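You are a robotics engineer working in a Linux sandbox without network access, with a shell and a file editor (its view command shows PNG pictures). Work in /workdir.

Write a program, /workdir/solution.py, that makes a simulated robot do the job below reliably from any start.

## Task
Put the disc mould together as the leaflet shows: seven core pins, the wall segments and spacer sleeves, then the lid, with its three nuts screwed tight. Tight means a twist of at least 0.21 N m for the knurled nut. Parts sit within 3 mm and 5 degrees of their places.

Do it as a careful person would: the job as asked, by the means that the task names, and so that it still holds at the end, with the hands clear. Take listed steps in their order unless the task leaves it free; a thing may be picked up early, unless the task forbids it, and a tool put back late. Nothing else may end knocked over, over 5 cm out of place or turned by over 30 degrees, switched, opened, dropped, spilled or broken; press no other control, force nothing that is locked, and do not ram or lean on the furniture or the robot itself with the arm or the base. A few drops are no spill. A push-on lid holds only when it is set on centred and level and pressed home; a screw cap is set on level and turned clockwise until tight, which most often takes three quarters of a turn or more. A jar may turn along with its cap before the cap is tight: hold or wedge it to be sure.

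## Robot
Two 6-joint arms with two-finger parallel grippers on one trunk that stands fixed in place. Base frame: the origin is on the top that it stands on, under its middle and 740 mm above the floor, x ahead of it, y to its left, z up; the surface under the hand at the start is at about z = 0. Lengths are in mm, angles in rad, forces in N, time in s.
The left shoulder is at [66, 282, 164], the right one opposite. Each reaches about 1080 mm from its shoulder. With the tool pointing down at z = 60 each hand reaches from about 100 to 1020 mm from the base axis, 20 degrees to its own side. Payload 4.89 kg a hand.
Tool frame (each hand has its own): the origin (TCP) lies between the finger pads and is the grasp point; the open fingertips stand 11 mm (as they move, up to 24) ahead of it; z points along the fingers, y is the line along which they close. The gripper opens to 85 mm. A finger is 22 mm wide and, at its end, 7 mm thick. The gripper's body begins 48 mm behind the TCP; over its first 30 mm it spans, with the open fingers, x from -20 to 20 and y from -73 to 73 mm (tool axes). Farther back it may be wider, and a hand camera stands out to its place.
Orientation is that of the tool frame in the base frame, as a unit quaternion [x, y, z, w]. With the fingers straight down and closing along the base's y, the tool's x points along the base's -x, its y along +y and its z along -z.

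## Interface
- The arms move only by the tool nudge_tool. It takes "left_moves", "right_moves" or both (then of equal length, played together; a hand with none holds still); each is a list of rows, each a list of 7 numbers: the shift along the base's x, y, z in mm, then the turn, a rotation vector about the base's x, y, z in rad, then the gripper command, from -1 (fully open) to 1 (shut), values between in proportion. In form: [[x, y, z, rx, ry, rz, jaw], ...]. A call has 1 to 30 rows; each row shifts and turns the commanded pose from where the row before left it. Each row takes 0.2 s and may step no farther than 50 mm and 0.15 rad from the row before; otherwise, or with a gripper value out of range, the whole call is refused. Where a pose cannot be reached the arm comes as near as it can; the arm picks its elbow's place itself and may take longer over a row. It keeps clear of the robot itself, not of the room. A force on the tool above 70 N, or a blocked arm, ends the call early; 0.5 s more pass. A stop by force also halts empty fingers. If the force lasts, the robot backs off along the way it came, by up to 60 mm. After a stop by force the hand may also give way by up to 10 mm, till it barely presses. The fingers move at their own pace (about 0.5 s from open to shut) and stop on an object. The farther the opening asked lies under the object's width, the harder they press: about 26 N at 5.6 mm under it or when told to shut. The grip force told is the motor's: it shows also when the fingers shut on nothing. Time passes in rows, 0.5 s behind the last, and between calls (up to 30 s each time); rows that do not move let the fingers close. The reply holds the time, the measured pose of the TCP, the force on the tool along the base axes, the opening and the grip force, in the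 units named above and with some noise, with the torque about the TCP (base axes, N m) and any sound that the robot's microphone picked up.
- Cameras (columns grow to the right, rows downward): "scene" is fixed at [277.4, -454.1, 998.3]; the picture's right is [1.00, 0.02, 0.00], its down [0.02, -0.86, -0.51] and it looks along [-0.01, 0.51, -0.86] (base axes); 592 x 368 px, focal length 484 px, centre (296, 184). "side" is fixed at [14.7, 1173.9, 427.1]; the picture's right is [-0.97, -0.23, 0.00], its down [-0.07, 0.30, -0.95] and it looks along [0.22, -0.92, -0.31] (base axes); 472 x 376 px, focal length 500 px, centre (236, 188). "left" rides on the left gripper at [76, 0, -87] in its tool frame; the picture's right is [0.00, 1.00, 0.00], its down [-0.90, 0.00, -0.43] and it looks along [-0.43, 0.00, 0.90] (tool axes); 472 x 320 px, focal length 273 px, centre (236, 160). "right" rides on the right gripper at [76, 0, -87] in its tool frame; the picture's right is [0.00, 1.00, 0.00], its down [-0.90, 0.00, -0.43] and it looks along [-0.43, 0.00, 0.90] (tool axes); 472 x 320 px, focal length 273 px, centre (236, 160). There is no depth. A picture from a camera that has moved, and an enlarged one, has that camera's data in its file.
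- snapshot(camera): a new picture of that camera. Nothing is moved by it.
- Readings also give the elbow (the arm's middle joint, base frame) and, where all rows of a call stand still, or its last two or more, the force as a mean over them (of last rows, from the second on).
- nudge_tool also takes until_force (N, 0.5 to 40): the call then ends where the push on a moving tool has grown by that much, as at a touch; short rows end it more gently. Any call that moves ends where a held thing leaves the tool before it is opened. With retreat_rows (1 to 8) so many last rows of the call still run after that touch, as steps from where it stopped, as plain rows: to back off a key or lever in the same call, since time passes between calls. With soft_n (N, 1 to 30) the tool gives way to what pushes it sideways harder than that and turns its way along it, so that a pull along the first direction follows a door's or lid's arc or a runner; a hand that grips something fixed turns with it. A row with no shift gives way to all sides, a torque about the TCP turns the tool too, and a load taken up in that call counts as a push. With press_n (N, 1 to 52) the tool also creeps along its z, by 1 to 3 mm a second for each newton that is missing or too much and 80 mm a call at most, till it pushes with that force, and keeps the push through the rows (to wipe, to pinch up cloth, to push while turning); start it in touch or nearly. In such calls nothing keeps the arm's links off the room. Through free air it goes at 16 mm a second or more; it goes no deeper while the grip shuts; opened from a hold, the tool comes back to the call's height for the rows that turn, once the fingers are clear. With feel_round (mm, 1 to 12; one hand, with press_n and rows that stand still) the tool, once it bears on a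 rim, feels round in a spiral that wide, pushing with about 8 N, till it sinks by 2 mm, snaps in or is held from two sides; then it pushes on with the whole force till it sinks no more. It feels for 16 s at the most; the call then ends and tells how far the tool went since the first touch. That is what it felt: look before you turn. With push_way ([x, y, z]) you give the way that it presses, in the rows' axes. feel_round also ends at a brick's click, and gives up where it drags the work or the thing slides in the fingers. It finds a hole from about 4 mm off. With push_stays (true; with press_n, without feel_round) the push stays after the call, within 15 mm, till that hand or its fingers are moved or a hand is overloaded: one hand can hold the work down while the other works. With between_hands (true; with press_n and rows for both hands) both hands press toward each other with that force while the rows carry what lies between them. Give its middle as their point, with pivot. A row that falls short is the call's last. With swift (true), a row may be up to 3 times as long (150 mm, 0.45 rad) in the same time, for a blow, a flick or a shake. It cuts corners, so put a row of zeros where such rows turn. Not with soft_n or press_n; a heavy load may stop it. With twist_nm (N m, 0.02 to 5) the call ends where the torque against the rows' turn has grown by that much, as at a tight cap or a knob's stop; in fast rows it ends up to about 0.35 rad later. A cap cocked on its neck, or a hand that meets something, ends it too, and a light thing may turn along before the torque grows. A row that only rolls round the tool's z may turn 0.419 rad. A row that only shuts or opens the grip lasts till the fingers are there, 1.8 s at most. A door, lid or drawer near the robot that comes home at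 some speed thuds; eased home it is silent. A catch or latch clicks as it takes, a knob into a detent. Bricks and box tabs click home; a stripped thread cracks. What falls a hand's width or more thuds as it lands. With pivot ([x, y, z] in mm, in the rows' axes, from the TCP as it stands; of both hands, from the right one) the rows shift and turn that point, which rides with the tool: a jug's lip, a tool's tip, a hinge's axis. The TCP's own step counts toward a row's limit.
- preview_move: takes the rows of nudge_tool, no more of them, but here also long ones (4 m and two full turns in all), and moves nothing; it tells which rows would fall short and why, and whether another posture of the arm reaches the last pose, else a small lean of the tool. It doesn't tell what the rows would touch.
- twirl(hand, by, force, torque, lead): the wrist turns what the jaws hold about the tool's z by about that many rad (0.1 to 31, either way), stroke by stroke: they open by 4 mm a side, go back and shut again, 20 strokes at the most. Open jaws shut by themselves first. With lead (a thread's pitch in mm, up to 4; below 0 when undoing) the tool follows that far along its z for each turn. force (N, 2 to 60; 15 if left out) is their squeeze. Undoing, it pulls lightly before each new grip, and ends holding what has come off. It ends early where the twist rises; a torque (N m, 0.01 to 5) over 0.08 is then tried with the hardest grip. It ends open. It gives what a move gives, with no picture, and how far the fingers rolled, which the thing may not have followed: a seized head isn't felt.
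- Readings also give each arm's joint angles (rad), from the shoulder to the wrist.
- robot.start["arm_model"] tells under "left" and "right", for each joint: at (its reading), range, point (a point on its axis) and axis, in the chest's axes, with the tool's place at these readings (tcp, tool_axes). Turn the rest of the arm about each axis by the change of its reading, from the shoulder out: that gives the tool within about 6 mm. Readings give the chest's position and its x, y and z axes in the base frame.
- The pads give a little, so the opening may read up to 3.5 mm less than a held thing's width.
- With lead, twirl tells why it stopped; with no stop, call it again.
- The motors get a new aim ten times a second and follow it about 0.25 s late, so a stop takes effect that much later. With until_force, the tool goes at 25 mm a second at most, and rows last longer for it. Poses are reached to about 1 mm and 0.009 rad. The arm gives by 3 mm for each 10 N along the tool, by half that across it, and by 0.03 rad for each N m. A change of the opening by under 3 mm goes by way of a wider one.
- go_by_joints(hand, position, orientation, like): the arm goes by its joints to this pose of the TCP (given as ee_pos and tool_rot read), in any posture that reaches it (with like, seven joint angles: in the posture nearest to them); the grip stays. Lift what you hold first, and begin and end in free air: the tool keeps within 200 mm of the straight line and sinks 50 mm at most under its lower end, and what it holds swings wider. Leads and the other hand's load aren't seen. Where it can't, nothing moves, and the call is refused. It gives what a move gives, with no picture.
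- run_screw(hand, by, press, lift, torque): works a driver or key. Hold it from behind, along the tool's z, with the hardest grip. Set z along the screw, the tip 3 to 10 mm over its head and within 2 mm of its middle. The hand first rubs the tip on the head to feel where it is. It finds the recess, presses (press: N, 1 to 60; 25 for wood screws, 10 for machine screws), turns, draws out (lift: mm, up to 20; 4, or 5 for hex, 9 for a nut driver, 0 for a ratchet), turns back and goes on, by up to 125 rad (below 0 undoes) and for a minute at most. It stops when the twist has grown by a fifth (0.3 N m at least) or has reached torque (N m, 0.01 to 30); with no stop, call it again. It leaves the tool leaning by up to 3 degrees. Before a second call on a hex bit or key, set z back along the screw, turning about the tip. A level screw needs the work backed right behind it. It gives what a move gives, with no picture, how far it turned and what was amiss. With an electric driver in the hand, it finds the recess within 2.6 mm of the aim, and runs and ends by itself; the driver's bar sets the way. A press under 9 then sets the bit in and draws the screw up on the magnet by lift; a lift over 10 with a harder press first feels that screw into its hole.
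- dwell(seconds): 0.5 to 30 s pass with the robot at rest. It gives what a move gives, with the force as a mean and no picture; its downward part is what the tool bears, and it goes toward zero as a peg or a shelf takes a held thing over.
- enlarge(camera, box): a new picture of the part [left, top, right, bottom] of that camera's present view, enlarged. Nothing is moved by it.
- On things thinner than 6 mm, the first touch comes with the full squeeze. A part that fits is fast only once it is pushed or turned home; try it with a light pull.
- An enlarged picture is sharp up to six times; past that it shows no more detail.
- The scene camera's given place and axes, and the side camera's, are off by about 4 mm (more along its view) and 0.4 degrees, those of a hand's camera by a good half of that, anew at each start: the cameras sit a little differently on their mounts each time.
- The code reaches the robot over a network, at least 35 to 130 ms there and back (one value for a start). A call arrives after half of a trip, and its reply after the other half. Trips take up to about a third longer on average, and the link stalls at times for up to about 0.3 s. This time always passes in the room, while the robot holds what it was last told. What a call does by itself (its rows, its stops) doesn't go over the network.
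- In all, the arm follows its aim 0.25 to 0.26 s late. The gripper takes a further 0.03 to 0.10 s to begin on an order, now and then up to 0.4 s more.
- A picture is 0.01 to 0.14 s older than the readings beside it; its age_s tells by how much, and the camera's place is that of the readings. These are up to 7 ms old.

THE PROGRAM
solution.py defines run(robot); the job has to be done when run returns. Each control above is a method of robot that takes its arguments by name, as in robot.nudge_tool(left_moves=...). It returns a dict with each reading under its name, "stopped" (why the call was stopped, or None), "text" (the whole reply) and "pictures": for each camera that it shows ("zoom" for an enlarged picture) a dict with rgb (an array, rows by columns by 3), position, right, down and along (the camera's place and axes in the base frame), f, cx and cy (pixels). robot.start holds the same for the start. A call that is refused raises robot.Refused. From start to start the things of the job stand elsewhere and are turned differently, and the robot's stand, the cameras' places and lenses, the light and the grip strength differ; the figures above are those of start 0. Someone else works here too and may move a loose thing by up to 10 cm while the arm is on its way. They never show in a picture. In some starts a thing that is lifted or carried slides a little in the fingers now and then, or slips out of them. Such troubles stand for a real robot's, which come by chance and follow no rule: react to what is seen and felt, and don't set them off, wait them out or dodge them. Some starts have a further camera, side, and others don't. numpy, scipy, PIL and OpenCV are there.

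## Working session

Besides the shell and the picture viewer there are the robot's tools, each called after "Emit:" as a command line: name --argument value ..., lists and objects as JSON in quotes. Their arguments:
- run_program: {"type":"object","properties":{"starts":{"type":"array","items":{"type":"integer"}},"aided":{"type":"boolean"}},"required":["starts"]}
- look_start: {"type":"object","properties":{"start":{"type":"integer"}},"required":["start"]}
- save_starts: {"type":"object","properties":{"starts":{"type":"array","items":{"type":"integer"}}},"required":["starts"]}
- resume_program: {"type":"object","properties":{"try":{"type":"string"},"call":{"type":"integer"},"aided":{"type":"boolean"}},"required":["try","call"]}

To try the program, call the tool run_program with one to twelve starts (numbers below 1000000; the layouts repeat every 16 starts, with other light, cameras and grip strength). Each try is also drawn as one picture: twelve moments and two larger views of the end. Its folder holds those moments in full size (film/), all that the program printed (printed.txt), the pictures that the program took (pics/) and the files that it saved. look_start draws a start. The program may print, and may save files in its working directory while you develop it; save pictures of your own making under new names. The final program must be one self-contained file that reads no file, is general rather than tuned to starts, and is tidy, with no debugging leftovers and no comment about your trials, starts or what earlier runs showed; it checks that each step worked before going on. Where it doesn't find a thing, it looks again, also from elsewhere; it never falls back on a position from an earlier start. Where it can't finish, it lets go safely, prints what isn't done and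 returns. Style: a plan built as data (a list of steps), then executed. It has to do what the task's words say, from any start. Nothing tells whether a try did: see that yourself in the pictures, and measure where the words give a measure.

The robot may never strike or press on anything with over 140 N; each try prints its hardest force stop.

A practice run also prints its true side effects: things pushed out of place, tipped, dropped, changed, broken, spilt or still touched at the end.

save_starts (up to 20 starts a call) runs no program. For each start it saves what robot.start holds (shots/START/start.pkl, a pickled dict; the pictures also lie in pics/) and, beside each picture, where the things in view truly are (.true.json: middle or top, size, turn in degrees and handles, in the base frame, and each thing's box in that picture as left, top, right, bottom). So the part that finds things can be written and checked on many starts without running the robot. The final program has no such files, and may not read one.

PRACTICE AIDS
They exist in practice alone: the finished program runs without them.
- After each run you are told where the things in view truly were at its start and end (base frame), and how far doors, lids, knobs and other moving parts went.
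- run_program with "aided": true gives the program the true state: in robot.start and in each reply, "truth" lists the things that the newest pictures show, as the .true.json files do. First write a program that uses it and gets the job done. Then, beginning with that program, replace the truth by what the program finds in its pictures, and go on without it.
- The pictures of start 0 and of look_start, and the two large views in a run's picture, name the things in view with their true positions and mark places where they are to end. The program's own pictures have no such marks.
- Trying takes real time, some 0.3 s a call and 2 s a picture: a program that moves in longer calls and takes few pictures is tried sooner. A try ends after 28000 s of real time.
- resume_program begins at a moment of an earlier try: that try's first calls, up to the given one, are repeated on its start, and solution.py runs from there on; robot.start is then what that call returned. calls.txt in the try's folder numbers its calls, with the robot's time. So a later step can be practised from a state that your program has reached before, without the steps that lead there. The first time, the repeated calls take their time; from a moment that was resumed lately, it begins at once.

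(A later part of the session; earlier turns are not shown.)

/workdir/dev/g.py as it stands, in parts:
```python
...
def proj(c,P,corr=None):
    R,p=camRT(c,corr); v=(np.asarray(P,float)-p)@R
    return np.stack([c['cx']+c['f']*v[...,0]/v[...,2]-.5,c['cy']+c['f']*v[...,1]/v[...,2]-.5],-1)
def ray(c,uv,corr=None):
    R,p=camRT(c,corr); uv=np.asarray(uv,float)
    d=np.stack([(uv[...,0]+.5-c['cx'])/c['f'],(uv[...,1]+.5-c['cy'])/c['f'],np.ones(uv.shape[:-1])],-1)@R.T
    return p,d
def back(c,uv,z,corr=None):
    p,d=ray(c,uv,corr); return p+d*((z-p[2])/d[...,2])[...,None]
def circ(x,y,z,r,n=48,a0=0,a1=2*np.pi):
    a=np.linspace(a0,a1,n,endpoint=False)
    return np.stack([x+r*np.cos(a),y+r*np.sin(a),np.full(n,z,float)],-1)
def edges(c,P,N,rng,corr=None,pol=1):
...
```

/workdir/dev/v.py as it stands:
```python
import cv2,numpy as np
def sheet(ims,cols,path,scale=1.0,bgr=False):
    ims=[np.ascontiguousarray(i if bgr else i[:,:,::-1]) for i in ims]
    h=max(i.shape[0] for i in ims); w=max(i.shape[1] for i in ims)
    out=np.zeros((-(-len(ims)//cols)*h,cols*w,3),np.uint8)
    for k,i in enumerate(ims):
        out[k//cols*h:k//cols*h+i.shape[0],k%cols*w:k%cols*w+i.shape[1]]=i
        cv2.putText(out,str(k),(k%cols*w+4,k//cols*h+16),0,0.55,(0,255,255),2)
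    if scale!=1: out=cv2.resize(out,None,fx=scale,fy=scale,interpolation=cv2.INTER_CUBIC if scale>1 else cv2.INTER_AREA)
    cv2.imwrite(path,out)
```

View /workdir/dev/a.png

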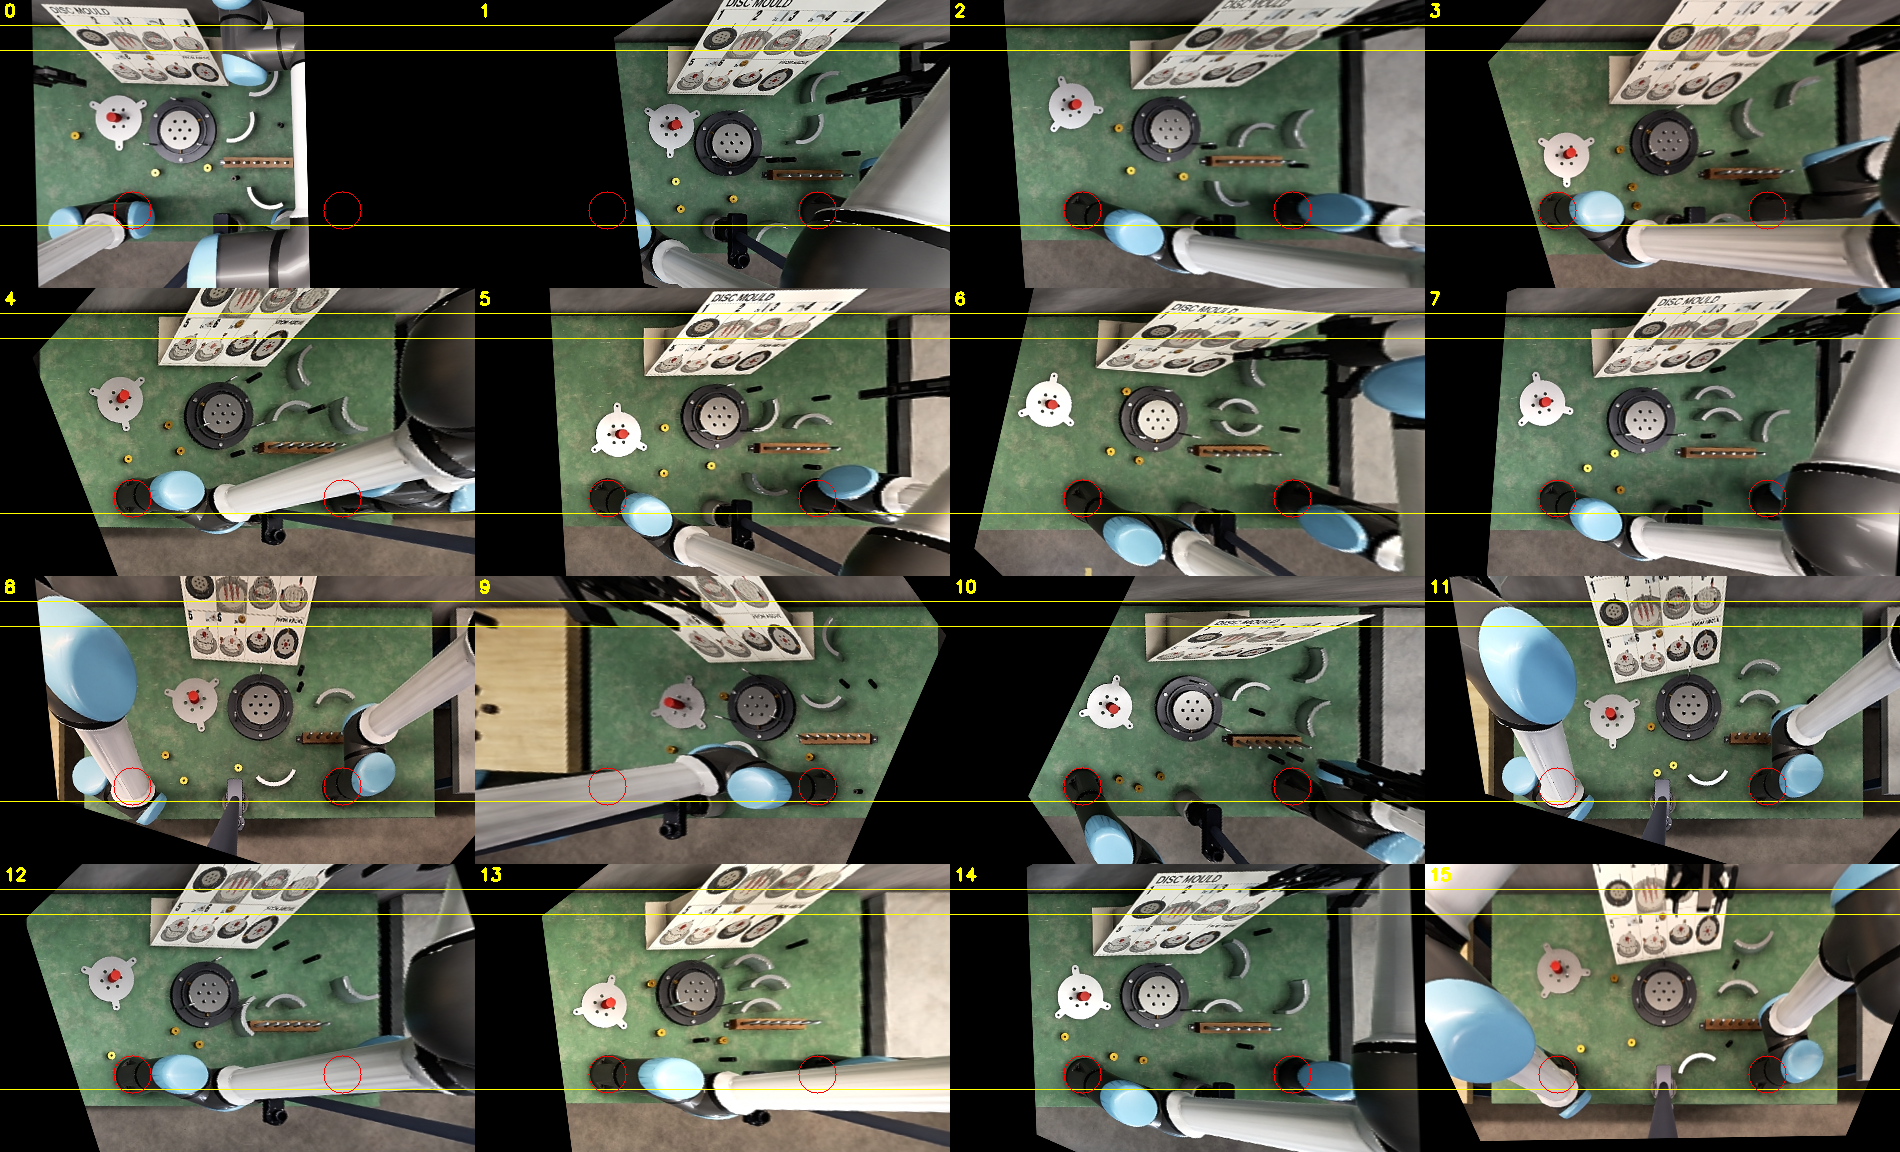

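```bash
cd /workdir
cat > solution.py <<'EOF'
import numpy as np, time, pickle
from scipy.spatial.transform import Rotation as Rot
np.set_printoptions(precision=2, suppress=True, linewidth=200)
def run(robot):
    S = {'r': robot.start}
    log=[]
    def go(hand, pos, R=None, jaw=-1, still=0):
        r=S['r']; p0,R0 = np.array(r[hand+'_ee_pos']), Rot.from_quat(r[hand+'_tool_rot'])
        R = R0 if R is None else R
        d = np.array(pos)-p0
        rv = (R*R0.inv()).as_rotvec()
        n = int(max(np.linalg.norm(d)/45, np.linalg.norm(rv)/0.14))+1
        r = robot.nudge_tool(**{hand+'_moves': [list(map(float,list(d/n)+list(rv/n)+[jaw]))]*n+[[0,0,0,0,0,0,jaw]]*still})
        S['r']=r
        print(hand,np.array(pos), np.array(r[hand+'_ee_pos']), r['stopped'], r[hand+'_joint angles'])
        return r
    def zoom(hand, P, k, tag, full=False):
        s = robot.snapshot(camera=hand); c=s['pictures'][hand]
        if full: log.append((tag+'F',hand,None,S['r'],c))
        for P in np.reshape(P,(-1,3)):
            v=np.array(P)-c['position']; u=c['cx']+c['f']*(v@c['right'])/(v@c['along']); w=c['cy']+c['f']*(v@c['down'])/(v@c['along'])
            W,H=472/k,320/k
            x0=int(np.clip(u-W/2,0,472-W)); y0=int(np.clip(w-H/2,0,320-H))
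            z=robot.enlarge(camera=hand, box=[x0,y0,int(x0+W),int(y0+H)])
            log.append((tag,hand,None,S['r'],z['pictures']['zoom']))
    D = Rot.from_quat([0,1,0,0])
    def Y(a,t=0,s=0): return Rot.from_rotvec([0,0,np.radians(a)])*Rot.from_rotvec([np.radians(s),np.radians(t),0])*D
    def view(h,C,R,dist):
        go(h,np.array(C)-R.apply([-.4313,0,.9022])*dist-R.apply([75.55,0,-87.6]),R,still=2)
    C=np.array([380,200,28.])
    h='left'
    go(h,[380,200,250],D)
    for a,t,s,dist in ((0,25,0,300),(0,-20,0,270),(0,0,25,280),(0,0,-25,280),(80,-15,0,270),(-80,-15,0,270)):
        view(h,C,Y(a,t,s),dist); zoom(h,C,2.5,'base',True)
        if dist==270: zoom(h,[[498,200,50],[321,302,50],[321,98,50]],5,'stud')
    go(h,[380,300,250],D)
    L=[409,440,5]
    view(h,L,Y(0,25),330); zoom(h,L,1.5,'lid',True)
    view(h,L,Y(0,-20),260); zoom(h,L,1.5,'lid');zoom(h,[409,440,20],5,'knob')
    go(h,[380,300,250],D)
    view(h,[233,99,8],Y(90,-35),230); zoom(h,[233,99,8],6,'nut'); zoom(h,[255,14,35],4,'pin'); zoom(h,[193,-12,18],5,'sleeve')
    go(h,[400,200,250],D)
    view(h,[600,200,100],Y(0,0),480); zoom(h,[600,200,100],1.2,'leaf',True)
    go(h,[400,300,350],Y(0,0)); zoom(h,[600,200,100],1.2,'leaf',True)
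    go(h,[360,560,300],Y(0,0))
    h='right'
    go(h,[450,-200,250],D)
    G=[380,-49,18]
    view(h,G,Y(0,25),300); zoom(h,G,2.2,'seg',True)
    view(h,G,Y(45,-35),260); zoom(h,G,2.2,'seg')
    view(h,[255,-100,30],Y(0,25),330); zoom(h,[255,-100,30],1.5,'rack',True)
    go(h,[300,-50,300],Y(0,50)); zoom(h,[0,0,50],2,'post',True)
    go(h,[400,-200,300],Y(0,0))
    r=S['r']
    def prev(h,P,R=D):
        d=np.array(P)-r[h+'_ee_pos']; rv=(R*Rot.from_quat(r[h+'_tool_rot']).inv()).as_rotvec()
        return robot.preview_move(**{h+'_moves':[list(map(float,list(d[:2])+[0]+list(rv)+[-1])),[0,0,float(d[2]),0,0,0,-1]]})
    for d in (280,250,230,210,190,150):
        p=prev('right',[60+d,-420,20]); print(d,p['text'])
    print(p)
    pickle.dump(log,open('log.pkl','wb'))
EOF
```

```text
(no output)
```

Emit:
run_program --starts '[0]'

```text
start 0: the program ran to its end; ended at 54 s after 76 calls; force stops 0; side effects: none; picture: runs/005_start0/film.png
truly, at the start (base frame, mm): core pin middle [255.0, 14.0, 32.0], turned 90.0 degrees; core pin middle [255.0, -24.0, 32.0], turned 90.0 degrees; core pin middle [255.0, -62.0, 32.0], turned 90.0 degrees; core pin middle [255.0, -100.0, 32.0], turned 90.0 degrees; core pin middle [255.0, -138.0, 32.0], turned 90.0 degrees; core pin middle [255.0, -176.0, 32.0], turned 90.0 degrees; core pin middle [255.0, -214.0, 32.0], turned 90.0 degrees; wall segment middle [380.0, -49.0, 18.0], turned 139.0 degrees; spacer sleeve middle [193.0, -12.0, 18.0], turned 31.0 degrees; wall segment middle [108.0, -125.0, 18.0], turned 63.0 degrees; spacer sleeve middle [401.0, -186.0, 18.0], turned -110.0 degrees; wall segment middle [555.0, -137.0, 18.0], turned 136.0 degrees; spacer sleeve middle [519.0, 103.0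, 18.0], turned -46.0 degrees; mould lid middle [409.0, 453.0, 19.0], turned 92.0 degrees; knurled nut middle [233.0, 99.0, 8.0], turned 102.0 degrees; knurled nut middle [214.0, 301.0, 8.0], turned -180.0 degrees
truly, at the end (base frame, mm): core pin middle [255.0, 14.0, 32.0], turned 90.0 degrees; core pin middle [255.0, -24.0, 32.0], turned 90.0 degrees; core pin middle [255.0, -62.0, 32.0], turned 90.0 degrees; core pin middle [255.0, -100.0, 32.0], turned 90.0 degrees; core pin middle [255.0, -138.0, 32.0], turned 90.0 degrees; core pin middle [255.0, -176.0, 32.0], turned 90.0 degrees; core pin middle [255.0, -214.0, 32.0], turned 90.0 degrees; wall segment middle [380.0, -49.0, 18.0], turned 139.0 degrees; spacer sleeve middle [193.0, -12.0, 18.0], turned 31.0 degrees; wall segment middle [108.0, -125.0, 18.0], turned 63.0 degrees; spacer sleeve middle [401.0, -186.0, 18.0], turned -110.0 degrees; wall segment middle [555.0, -137.0, 18.0], turned 136.0 degrees; spacer sleeve middle [519.0, 103.0, 18.0], turned -46.0 degrees; mould lid middle [409.0, 453.0, 19.0], turned 92.0 degrees; knurled nut middle [233.0, 99.0, 8.0], turned 102.0 degrees; knurled nut middle [214.0, 301.0, 8.0], turned -180.0 degrees
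 [468.53 200.   445.46] [468.2 200.  442.9] None [0.202, -0.084, 0.0, 1.403, 1.319, 1.574, 0.201]
left [400 300 350] [401.4 299.7 348. ] None [-0.04, -0.37, 0.0, 1.864, 1.492, 1.573, -0.033]
left [360 560 300] [359.9 558.7 302.7] None [-0.853, -0.464, 0.0, 2.032, 1.567, 1.567, -0.855]
right [ 450 -200  250] [ 449.4 -200.3  250.6] None [0.211, -0.129, 0.0, 1.939, 1.813, 1.573, 0.211]
right [408.57 -49.   206.66] [408.7 -50.5 206.4] None [0.454, 0.239, 0.0, 1.621, 1.459, 1.382, 0.419]
right [ 299.2  -129.8   117.41] [ 299.5 -127.5  117.2] None [0.351, -0.307, 0.0, 2.777, 3.032, 1.328, -0.365]
right [ 283.28 -100.    248.66] [283.9 -98.4 249.9] None [0.482, -0.089, 0.0, 1.866, 1.384, 1.374, 0.443]
right [300 -50 300] [300.  -51.1 298.3] None [0.475, 0.211, 0.0, 1.494, 0.895, 1.213, 0.314]
right [ 400 -200  300] [ 399.5 -200.6  299.2] None [0.234, -0.257, 0.0, 1.911, 1.649, 1.569, 0.243]
280 every row is in reach
250 right hand would fall short: row 2 (row 2: the arm would meet the robot's body; short by 7.0 mm and 0.0 rad; no clear posture reaches the last pose from here; it does with the tool turned by [-0.192, 0.192, 0.0] rad about the base axes)
230 right hand would fall short: row 2 (row 2: the arm would meet the robot's body; short by 29.0 mm and 0.0 rad; no clear posture reaches the last pose from here; it does with the tool turned by [-0.192, 0.192, 0.0] rad about the base axes)
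210 right hand would fall short: row 2 (row 2: the arm would meet the robot's body; short by 45.0 mm and 0.0 rad; another posture of the arm reaches the last pose)
190 right hand would fall short: row 2 (row 2: the arm would meet the robot's body; short by 126.0 mm and 0.0 rad; another posture of the arm reaches the last pose)
150 right hand would fall short: row 1, 2 (row 1: the arm would meet the robot's body; short by 3.0 mm and 0.0 rad; no clear posture reaches the last pose from here; it does with the tool turned by [0.0, 0.524, 0.0] rad about the base axes)
{'stopped': None, 'text': "right hand would fall short: row 1, 2 (row 1: the arm would meet the robot's body; short by 3.0 mm and 0.0 rad; no clear posture reaches the last pose from here; it does with the tool turned by [0.0, 0.524, 0.0] rad about the base axes)", 'right hand would fall short': "row 1, 2 (row 1: the arm would meet the robot's body; short by 3.0 mm and 0.0 rad; no clear posture reaches the last pose from here; it does with the tool turned by [0.0, 0.524, 0.0] rad about the base axes)", 'pictures': {}}
```

```bash
cd /workdir; python3 -c "
import pickle,sys,numpy as np
sys.path.insert(0,'dev')
from v import *
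L=pickle.load(open('runs/005_start0/log.pkl','rb'))
print([(i,x[0]) for i,x in enumerate(L)])
A=[c['rgb'] for t,h,_,r,c in L if not t.startswith('base') and t!='stud']
sheet(A,4,'dev/a.png')
A=[c['rgb'] for t,h,_,r,c in L if t in('baseF','stud')]
sheet(A,4,'dev/b.png')
"
```

```text
[(0, 'baseF'), (1, 'base'), (2, 'baseF'), (3, 'base'), (4, 'stud'), (5, 'stud'), (6, 'stud'), (7, 'baseF'), (8, 'base'), (9, 'baseF'), (10, 'base'), (11, 'baseF'), (12, 'base'), (13, 'stud'), (14, 'stud'), (15, 'stud'), (16, 'baseF'), (17, 'base'), (18, 'stud'), (19, 'stud'), (20, 'stud'), (21, 'lidF'), (22, 'lid'), (23, 'lid'), (24, 'knob'), (25, 'nut'), (26, 'pin'), (27, 'sleeve'), (28, 'leafF'), (29, 'leaf'), (30, 'leafF'), (31, 'leaf'), (32, 'segF'), (33, 'seg'), (34, 'seg'), (35, 'rackF'), (36, 'rack'), (37, 'postF'), (38, 'post')]
```

View /workdir/dev/a.png

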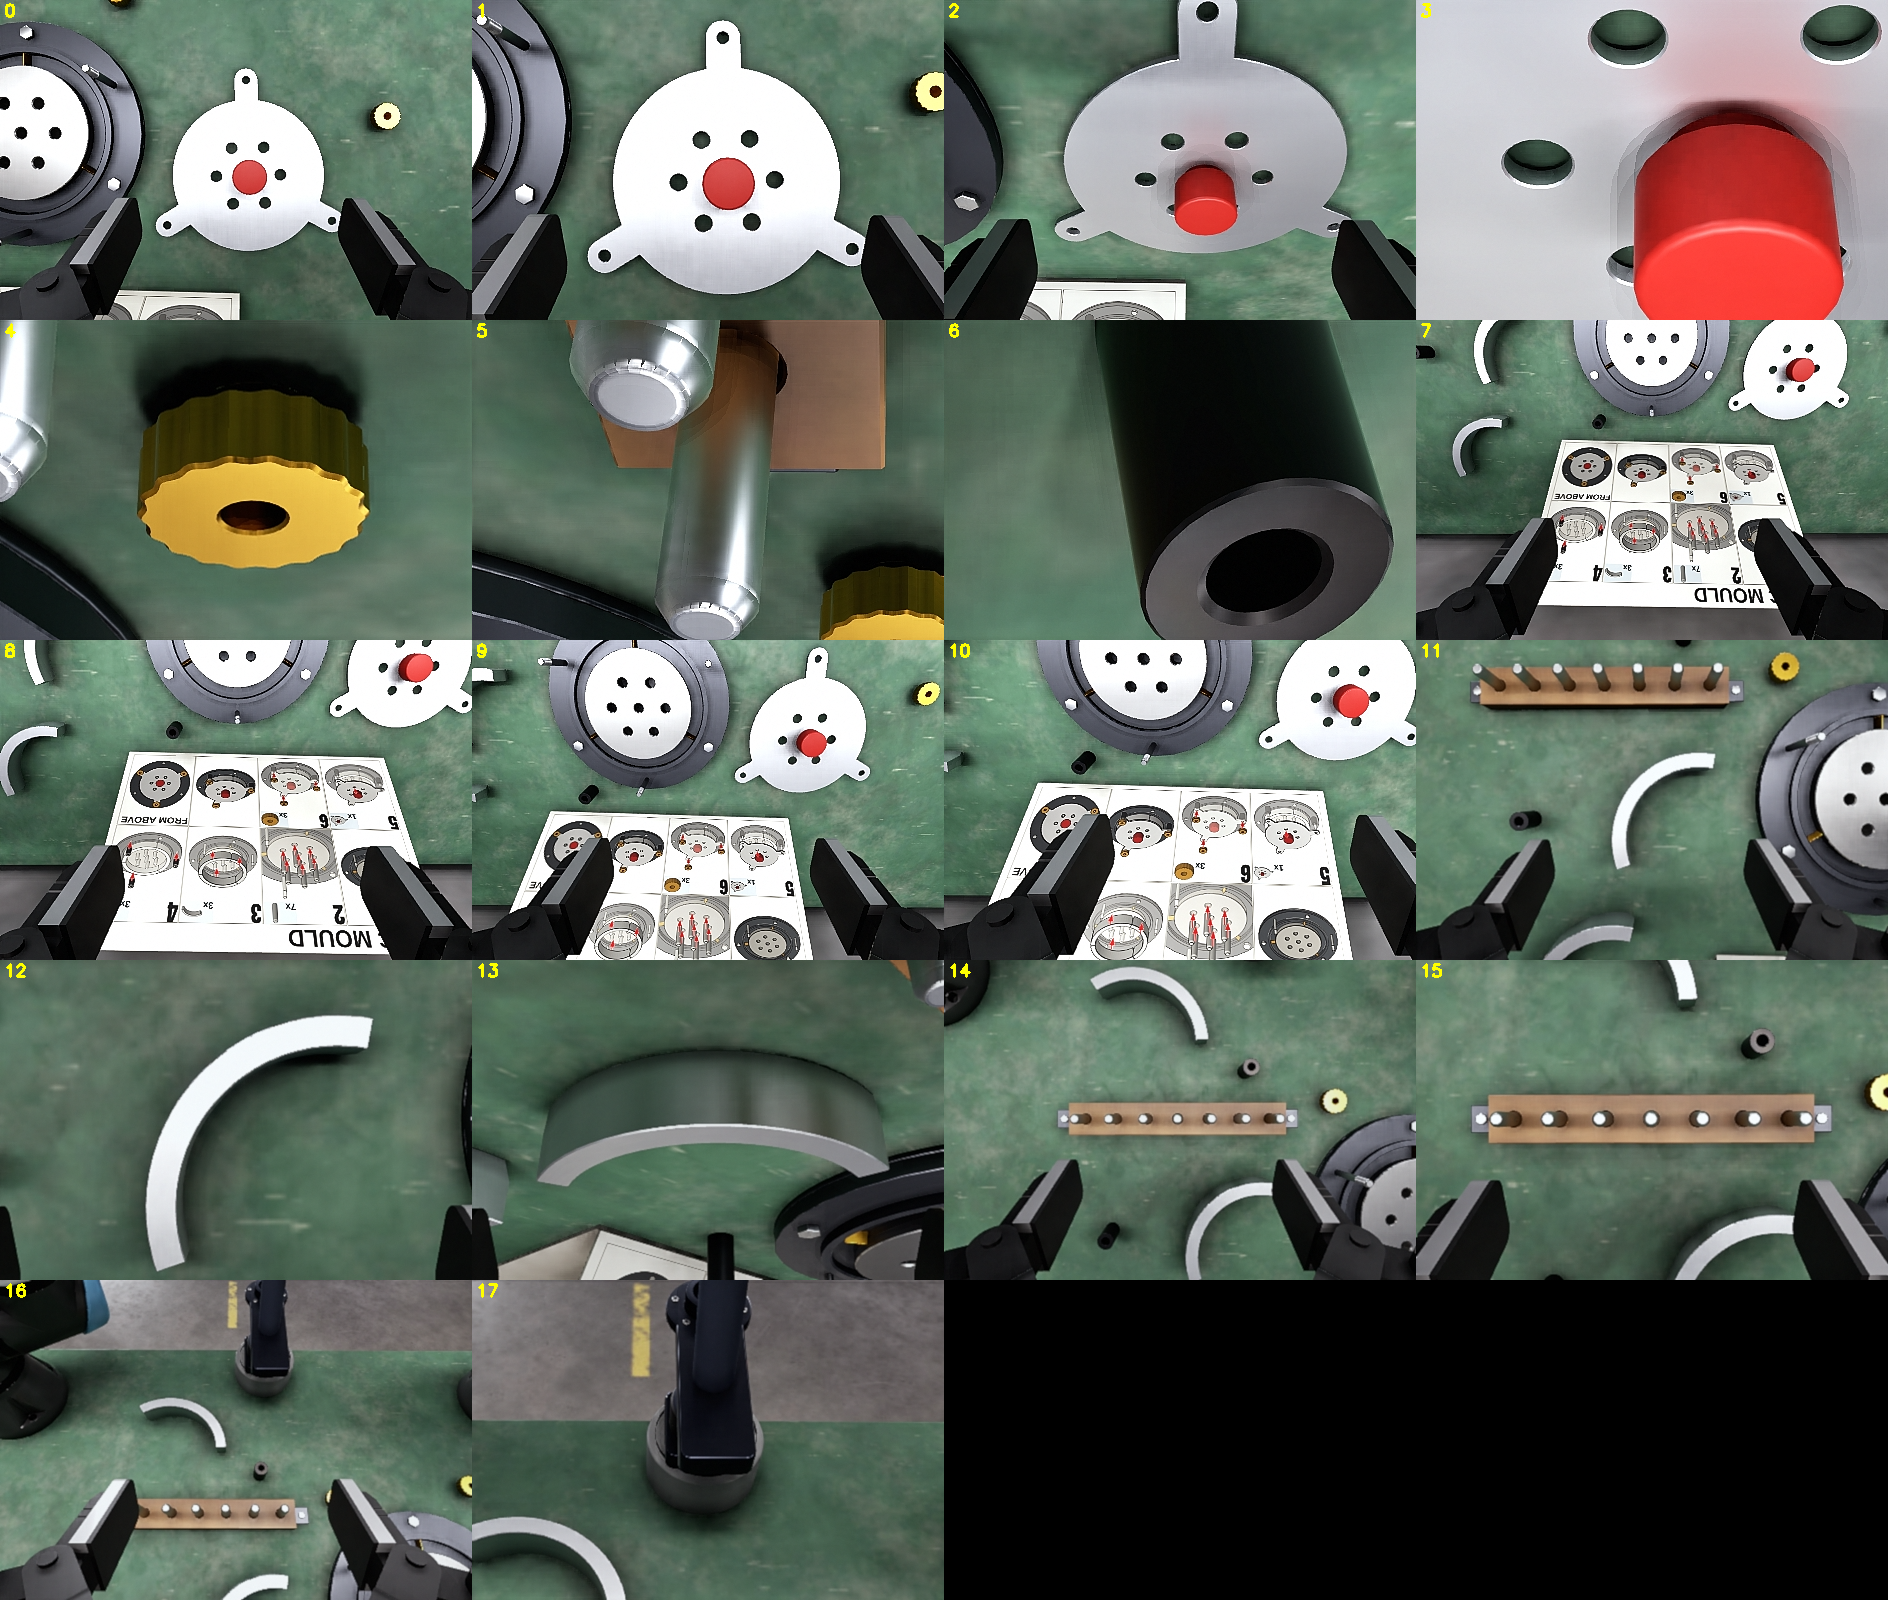

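View /workdir/dev/b.png

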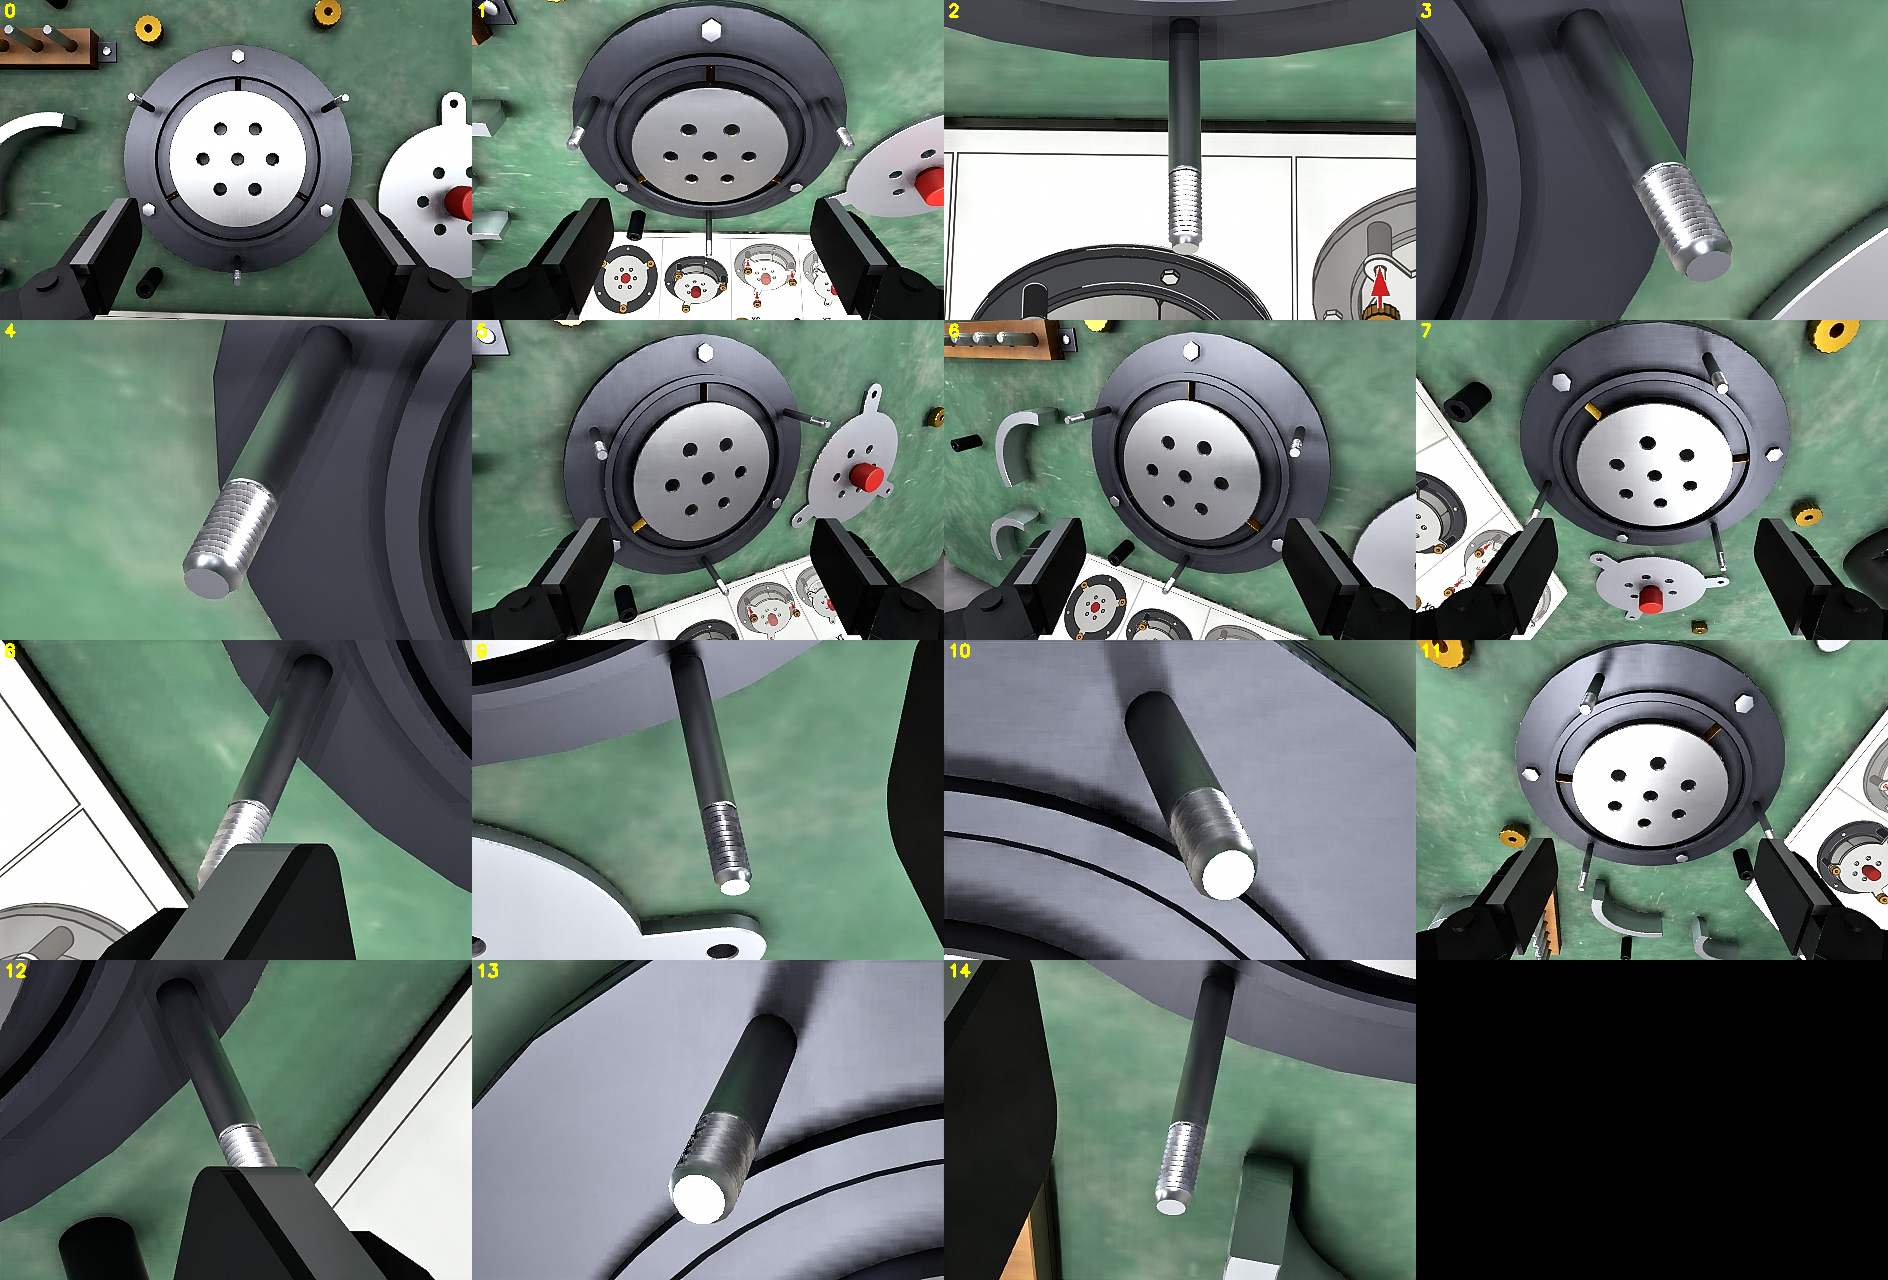

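```bash
cd /workdir; cat > dev/fitbase.py <<'EOF'
import sys; sys.path.insert(0,'dev')
from g import *; from v import *
L5=pickle.load(open('runs/005_start0/log.pkl','rb'))
L=[x for x in pickle.load(open('runs/004_start0/log.pkl','rb')) if x[0][-1]=='z']+[x for x in L5 if x[0]=='base']
def model(p):
    x,y,z,a,rp,rh,rd,zd=p[:8]
    P=[];N=[]
    for k in range(7):
        r=rp*(k<6); b=a+k*np.pi/3
        P.append(circ(x+r*np.cos(b),y+r*np.sin(b),z,rh,24)); N.append(circ(0,0,0,1,24))
    P.append(circ(x,y,z+zd,rd,96)); N.append(-circ(0,0,0,1,96))
    return np.vstack(P),np.vstack(N)
C=[x[4] for x in L]
p=np.array([379.4,199.6,29,np.pi/2,38,7.4,74.1,0, -2.3,3.5,2,0,3.5,-4.])
for rng in (10,8,5,3,2,2,2):
    P,N=model(p); E=[edges(c,P,N,rng,p[8:]) for c in C]
    def res(q):
        P,_=model(q)
        return np.concatenate([((proj(c,P,q[8:])-e)*n).sum(1)[ok] for c,(e,n,ok) in zip(C,E)]+[q[8:11]/30,q[11:]/50])
    s=least_squares(res,p,loss='cauchy',f_scale=rng/6); p=s.x
print(rng,p,np.median(abs(s.fun)))
P,_=model(p)
for c,(e,n,ok) in zip(C,E):
    r=((proj(c,P,p[8:])-e)*n).sum(1); ok=ok&(abs(r)<1.5)
    print(np.linalg.lstsq(n[ok],r[ok],rcond=None)[0],end=' ')
print()
corr=p[8:]; np.save('dev/corr0.npy',corr)
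def tri(obs):
    A=np.zeros((3,3));b=np.zeros(3)
    for i,uv in obs:
        o,d=ray(L5[i][4],uv,corr); d=d/np.linalg.norm(d); M=np.eye(3)-np.outer(d,d); A+=M;b+=M@o
    X=np.linalg.solve(A,b); return X,[proj(L5[i][4],X,corr)-uv for i,uv in obs]
print('stud1 top',tri([(5,(1708-1416,266)),(14,(735-472,886-640)),(19,(698-472,1199-960))]))
print('stud2 top',tri([(6,(207,583-320)),(15,(1228-944,878-640)),(20,(1171-944,1207-960))]))
print('stud1 foot',tri([(5,(1580-1416,27)),(19,(773-472,1035-960))]))
print('stud1 thr',tri([(5,(1660-1416,182)),(14,(719-472,809-640)),(19,(727-472,1135-960))]))
print('bolt',tri([(0,(238,56)),(2,(711-472,30)),(7,(706-472,352-320)),(9,(1191-944,351-320))]))
print('lid ear',tri([(22,(723-472,37.5)),(23,(1207-944,11))]))
print('knob',tri([(22,(728.5-472,183.5)),(23,(1206-944,215))]))
print('leaf c1',tri([(29,(129,752-640)),(31,(1036-944,783-640))]))
print('leaf c2',tri([(29,(385,758-640)),(31,(1324-944,791-640))]))
for uv in ((129,112),(385,118)): print(back(L5[29][4],uv,0,corr),back(L5[29][4],uv,5,corr))
for uv in ((723-472,37.5),(604-472,256),(852-472,249),(723-472,20),(706-472,55),(740-472,55),(613-472,181),(840-472,181),(678.5-472,182),(775-472,179.5)): print(back(L5[22][4],uv,5,corr))
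for uv in ((124,160),(352,160),(155,160),(160,160),(169,160),(306,160),(316,160),(321,160)): print(back(L5[0][4],uv,14,corr),back(L5[0][4],uv,22,corr))
for uv in ((1488-1416,1095-960),(1813-1416,1095-960),(1488-1416,1142-960),(1814-1416,1142-960),(1472-1416,1118-960),(1831-1416,1118-960)): print('rack',back(L5[36][4],uv,20))
EOF
python3 dev/fitbase.py; cat shots/8/pics/000_scene.true.json | tr '{' '\n' | grep leaflet;  cat shots/3/pics/000_scene.true.json | tr '{' '\n' | grep leaflet; cat shots/11/pics/000_scene.true.json | tr '{' '\n' | grep leaflet
```

```text
2 [379.475 199.672  26.809   1.57   38.005   7.395  74.168   0.076  -2.016   2.477   4.993   0.127   1.818  -2.39 ] 0.20625541649804924
[ 0.273 -0.416] [0.41  0.565] [0.101 0.026] [-0.389 -0.036] [-0.049  0.085] [0.104 0.347] [-0.469 -0.237] [ 0.101 -0.144] [-0.054 -0.105] [-0.166 -0.109] [ 0.459 -0.449] [-0.171 -0.212] [-0.054  0.221] [ 0.175 -0.02 ] [0.051 0.552] 
stud1 top (array([323.063, 297.512,  74.672]), [array([ 0.742, -0.914]), array([-0.219,  0.181]), array([0.559, 1.027])])
stud2 top (array([322.881, 102.093,  74.806]), [array([1.403, 0.253]), array([-0.029, -1.12 ]), array([-0.426,  0.432])])
stud1 foot (array([323.507, 298.113,  13.957]), [array([ 1.11 , -0.889]), array([0.987, 1.285])])
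stud1 thr (array([323.232, 297.795,  55.587]), [array([ 3.439, -2.632]), array([-1.978, -0.031]), array([-0.217,  3.625])])
bolt (array([264.359, 200.226,  18.714]), [array([ 0.03, -0.4 ]), array([ 0.784, -0.07 ]), array([-0.565,  0.604]), array([-0.169, -0.043])])
lid ear (array([314.055, 450.054,   5.675]), [array([-0.148,  0.008]), array([ 0.256, -0.005])])
knob (array([427.183, 453.321,  36.183]), [array([ 0.159, -0.006]), array([-0.19 , -0.003])])
leaf c1 (array([556.955,  23.115,   8.897]), [array([-0.262, -0.304]), array([0.324, 0.319])])
leaf c2 (array([569.176, 446.491,   5.028]), [array([-0.25, -0.16]), array([0.264, 0.197])])
[560.238  20.48    0.   ] [558.683  22.16    5.   ]
[571.122 449.363   0.   ] [569.464 446.976   5.   ]
[313.856 450.197   5.   ]
[487.187 356.159   5.   ]
[481.239 553.068   5.   ]
[300.044 450.163   5.   ]
[327.71  436.778   5.   ]
[327.643 463.684   5.   ]
[427.613 363.266   5.   ]
[427.229 543.293   5.   ]
[428.295 415.191   5.   ]
[426.149 491.717   5.   ]
[381.567  70.751  14.   ] [381.498  74.066  22.   ]
[380.577 329.991  14.   ] [380.534 326.628  22.   ]
[381.432 106.133  14.   ] [381.366 108.537  22.   ]
[381.41  111.836  14.   ] [381.345 114.093  22.   ]
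[381.371 122.098  14.   ] [381.307 124.091  22.   ]
[380.776 277.872  14.   ] [380.728 275.852  22.   ]
[380.733 289.21   14.   ] [380.686 286.898  22.   ]
[380.711 294.878  14.   ] [380.665 292.419  22.   ]
rack [ 234.147 -236.878   20.   ]
rack [234.553  33.015  20.   ]
rack [ 273.198 -237.075   20.   ]
rack [273.603  33.919  20.   ]
rack [ 253.227 -250.269   20.   ]
rack [253.675  48.005  20.   ]
"name": "leaflet", "centre": [660.0, -45.0, 133.0], "size": [420.0, 193.0, 265.0], "yaw": -94.0, "tilt": 0, "foot_top_z": [0.0, 265.0], "box": [148, 17, 300, 134]}]}
"name": "leaflet", "centre": [581.0, -1.0, 133.0], "size": [420.0, 193.0, 265.0], "yaw": -91.0, "tilt": 0, "foot_top_z": [0.0, 265.0], "box": [123, 41, 260, 206]}]}
"name": "leaflet", "centre": [614.0, 3.0, 133.0], "size": [420.0, 193.0, 265.0], "yaw": -79.0, "tilt": 0, "foot_top_z": [0.0, 265.0], "box": [144, 37, 300, 170]}]}
```

```bash
cd /workdir
cat > solution.py <<'EOF'
import numpy as np, time, pickle
from scipy.spatial.transform import Rotation as Rot
np.set_printoptions(precision=2, suppress=True, linewidth=200)
def run(robot):
    S = {'r': robot.start}; J={'left':-1,'right':-1}
    log=[]
    def pose(h): r=S['r']; return np.array(r[h+'_ee_pos']), Rot.from_quat(r[h+'_tool_rot'])
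    def rep(h,tag):
        r=S['r']; print(tag,r['time'],np.array(r[h+'_ee_pos']),'F',r[h+'_contact_force'],'T',r[h+'_wrist_torque'],'w',r[h+'_width'],r[h+'_finger_force'],r['stopped'],{k:v for k,v in r.items() if not k.startswith(('left','right','chest','text','pictures','time','stopped','truth'))})
    def go(h, pos, R=None, w=None, still=0, step=45, tag=None, **kw):
        p0,R0 = pose(h)
        if w is not None: J[h]=1-2*w/85
        R = R0 if R is None else R
        d = np.array(pos)-p0; rv = (R*R0.inv()).as_rotvec()
        n = int(max(np.linalg.norm(d)/step, np.linalg.norm(rv)/0.14))+1
        S['r'] = robot.nudge_tool(**{h+'_moves': [list(map(float,list(d/n)+list(rv/n)+[J[h]]))]*n+[[0,0,0,0,0,0,J[h]]]*still},**kw)
        if tag or S['r']['stopped']: rep(h,tag)
    def fine(h,pos,R,**kw):
        go(h,pos,R,still=1,**kw)
        for i in range(4):
            if np.linalg.norm((pose(h)[0]-pos)[:2])<.35: break
            go(h,pos,R,still=1)
    def grip(h,w,tag='grip'):
        J[h]=1-2*w/85; S['r']=robot.nudge_tool(**{h+'_moves':[[0,0,0,0,0,0,J[h]]]*3}); rep(h,tag)
    def pic(h,tag,box=(118,130,354,290)):
        z=robot.enlarge(camera=h,box=list(box)); log.append((tag,h,None,S['r'],z['pictures']['zoom']))
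    def up(h,z=150): p=pose(h)[0]; go(h,[p[0],p[1],z],still=3,tag='up')
    D = Rot.from_quat([0,1,0,0])
    def Y(a): return Rot.from_rotvec([0,0,np.radians(a)])*D
    def U(a): return np.array([np.cos(np.radians(a)),np.sin(np.radians(a)),0])
    Z=np.array([0,0,1.]); C=np.array([380,200,0.])
    go('left',[350,620,330],Y(0))
    h='right'
    holes=[C]+[C+38*U(90+60*k) for k in range(6)]
    for i in range(7):
        P=np.array([255,14-38*i,0.]); R=Y(30)
        go(h,P+150*Z,R,w=28); fine(h,P+90*Z,R); go(h,P+62*Z); grip(h,0); up(h)
        if i==0: pic(h,'pin')
        off=np.array([[0,0,0],[1,0,0],[0,2,0],[0,0,0],[0,0,0],[0,0,0],[0,0,0]][i])
        H=holes[i]+off; go(h,H+150*Z,R); fine(h,H+90*Z,R,tag='over')
        if i in(0,6): pic(h,'pin')
        go(h,H+52*Z,step=5,until_force=8,tag='in'); grip(h,24); up(h)
    segs=[((380,-49),139,0),((555,-137),136,240),((108,-125),63,120)]
    for (x,y),yaw,slot in segs:
        b=yaw+90; c=np.array([x,y,0.])-64*U(b); o=14
        P=c+83*U(b+o); a=(b+o-90+90)%180-90; a2=a+(slot-b); a2=(a2+180)%360-180
        if abs(a2)>110: a+=-180*np.sign(a2); a2+=-180*np.sign(a2); a=(a+180)%360-180
        print('yaws',a,a2)
        go(h,P+150*Z,Y(a),w=34); fine(h,P+75*Z,Y(a)); pic(h,'seg',(0,0,472,320)); go(h,P+42*Z); grip(h,0); up(h); pic(h,'seg',(0,0,472,320))
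        H=C+83*U(slot+o); go(h,(P+H)/2+150*Z,Y((a+a2)/2)); go(h,H+150*Z,Y(a2)); fine(h,H+75*Z,Y(a2),tag='over'); pic(h,'seg',(0,0,472,320))
        go(h,H+50*Z,step=5,until_force=8,tag='in'); grip(h,24); up(h)
    for (x,y),slot,a in (((519,103),0,0),((193,-12),120,-60),((401,-186),240,60)):
        P=np.array([x,y,0.]); R=Y(a)
        go(h,P+150*Z,R,w=40); fine(h,P+75*Z,R); go(h,P+42*Z); grip(h,0); up(h); pic(h,'sleeve')
        H=C+113*U(slot); go(h,H+150*Z,R); fine(h,H+122*Z,R,tag='over'); pic(h,'sleeve')
        go(h,H+50*Z,step=5,until_force=8,tag='in'); grip(h,30); up(h)
    go(h,[380,200,200],Y(0),w=85); pic(h,'all',(60,0,412,240)); go(h,[400,-350,300],Y(0))
    h='left'
    P=np.array([427.7,453.6,0.]); go(h,P+150*Z,Y(-58.5+60),w=60); fine(h,P+75*Z,Y(1.5)); go(h,P+38*Z); grip(h,0); up(h); pic(h,'lid',(0,0,472,320))
    go(h,C+150*Z,Y(-60)); fine(h,C+117*Z,Y(-60),tag='over'); pic(h,'lid',(0,0,472,320))
    go(h,C+80*Z,step=5,until_force=8,tag='in'); grip(h,60); up(h); pic(h,'lid',(0,0,472,320))
    P=np.array([233,99,0.]); R=Y(0)
    go(h,P+150*Z,R,w=50); fine(h,P+60*Z,R); go(h,P+27*Z); grip(h,0); up(h); pic(h,'nut')
    H=C+113*U(240); go(h,H+150*Z,R); fine(h,H+106*Z,R,tag='over'); pic(h,'nut')
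    go(h,H+80*Z,step=3,until_force=4,tag='in'); pic(h,'nut')
    for k in range(4):
        S['r']=robot.twirl(hand=h,by=12,lead=1.25,torque=0.3); rep(h,'twirl'); pic(h,'nut')
        if k==0: print(S['r']['text'])
    up(h)
    pickle.dump(log,open('log.pkl','wb'))
EOF
```

```text
(no output)
```

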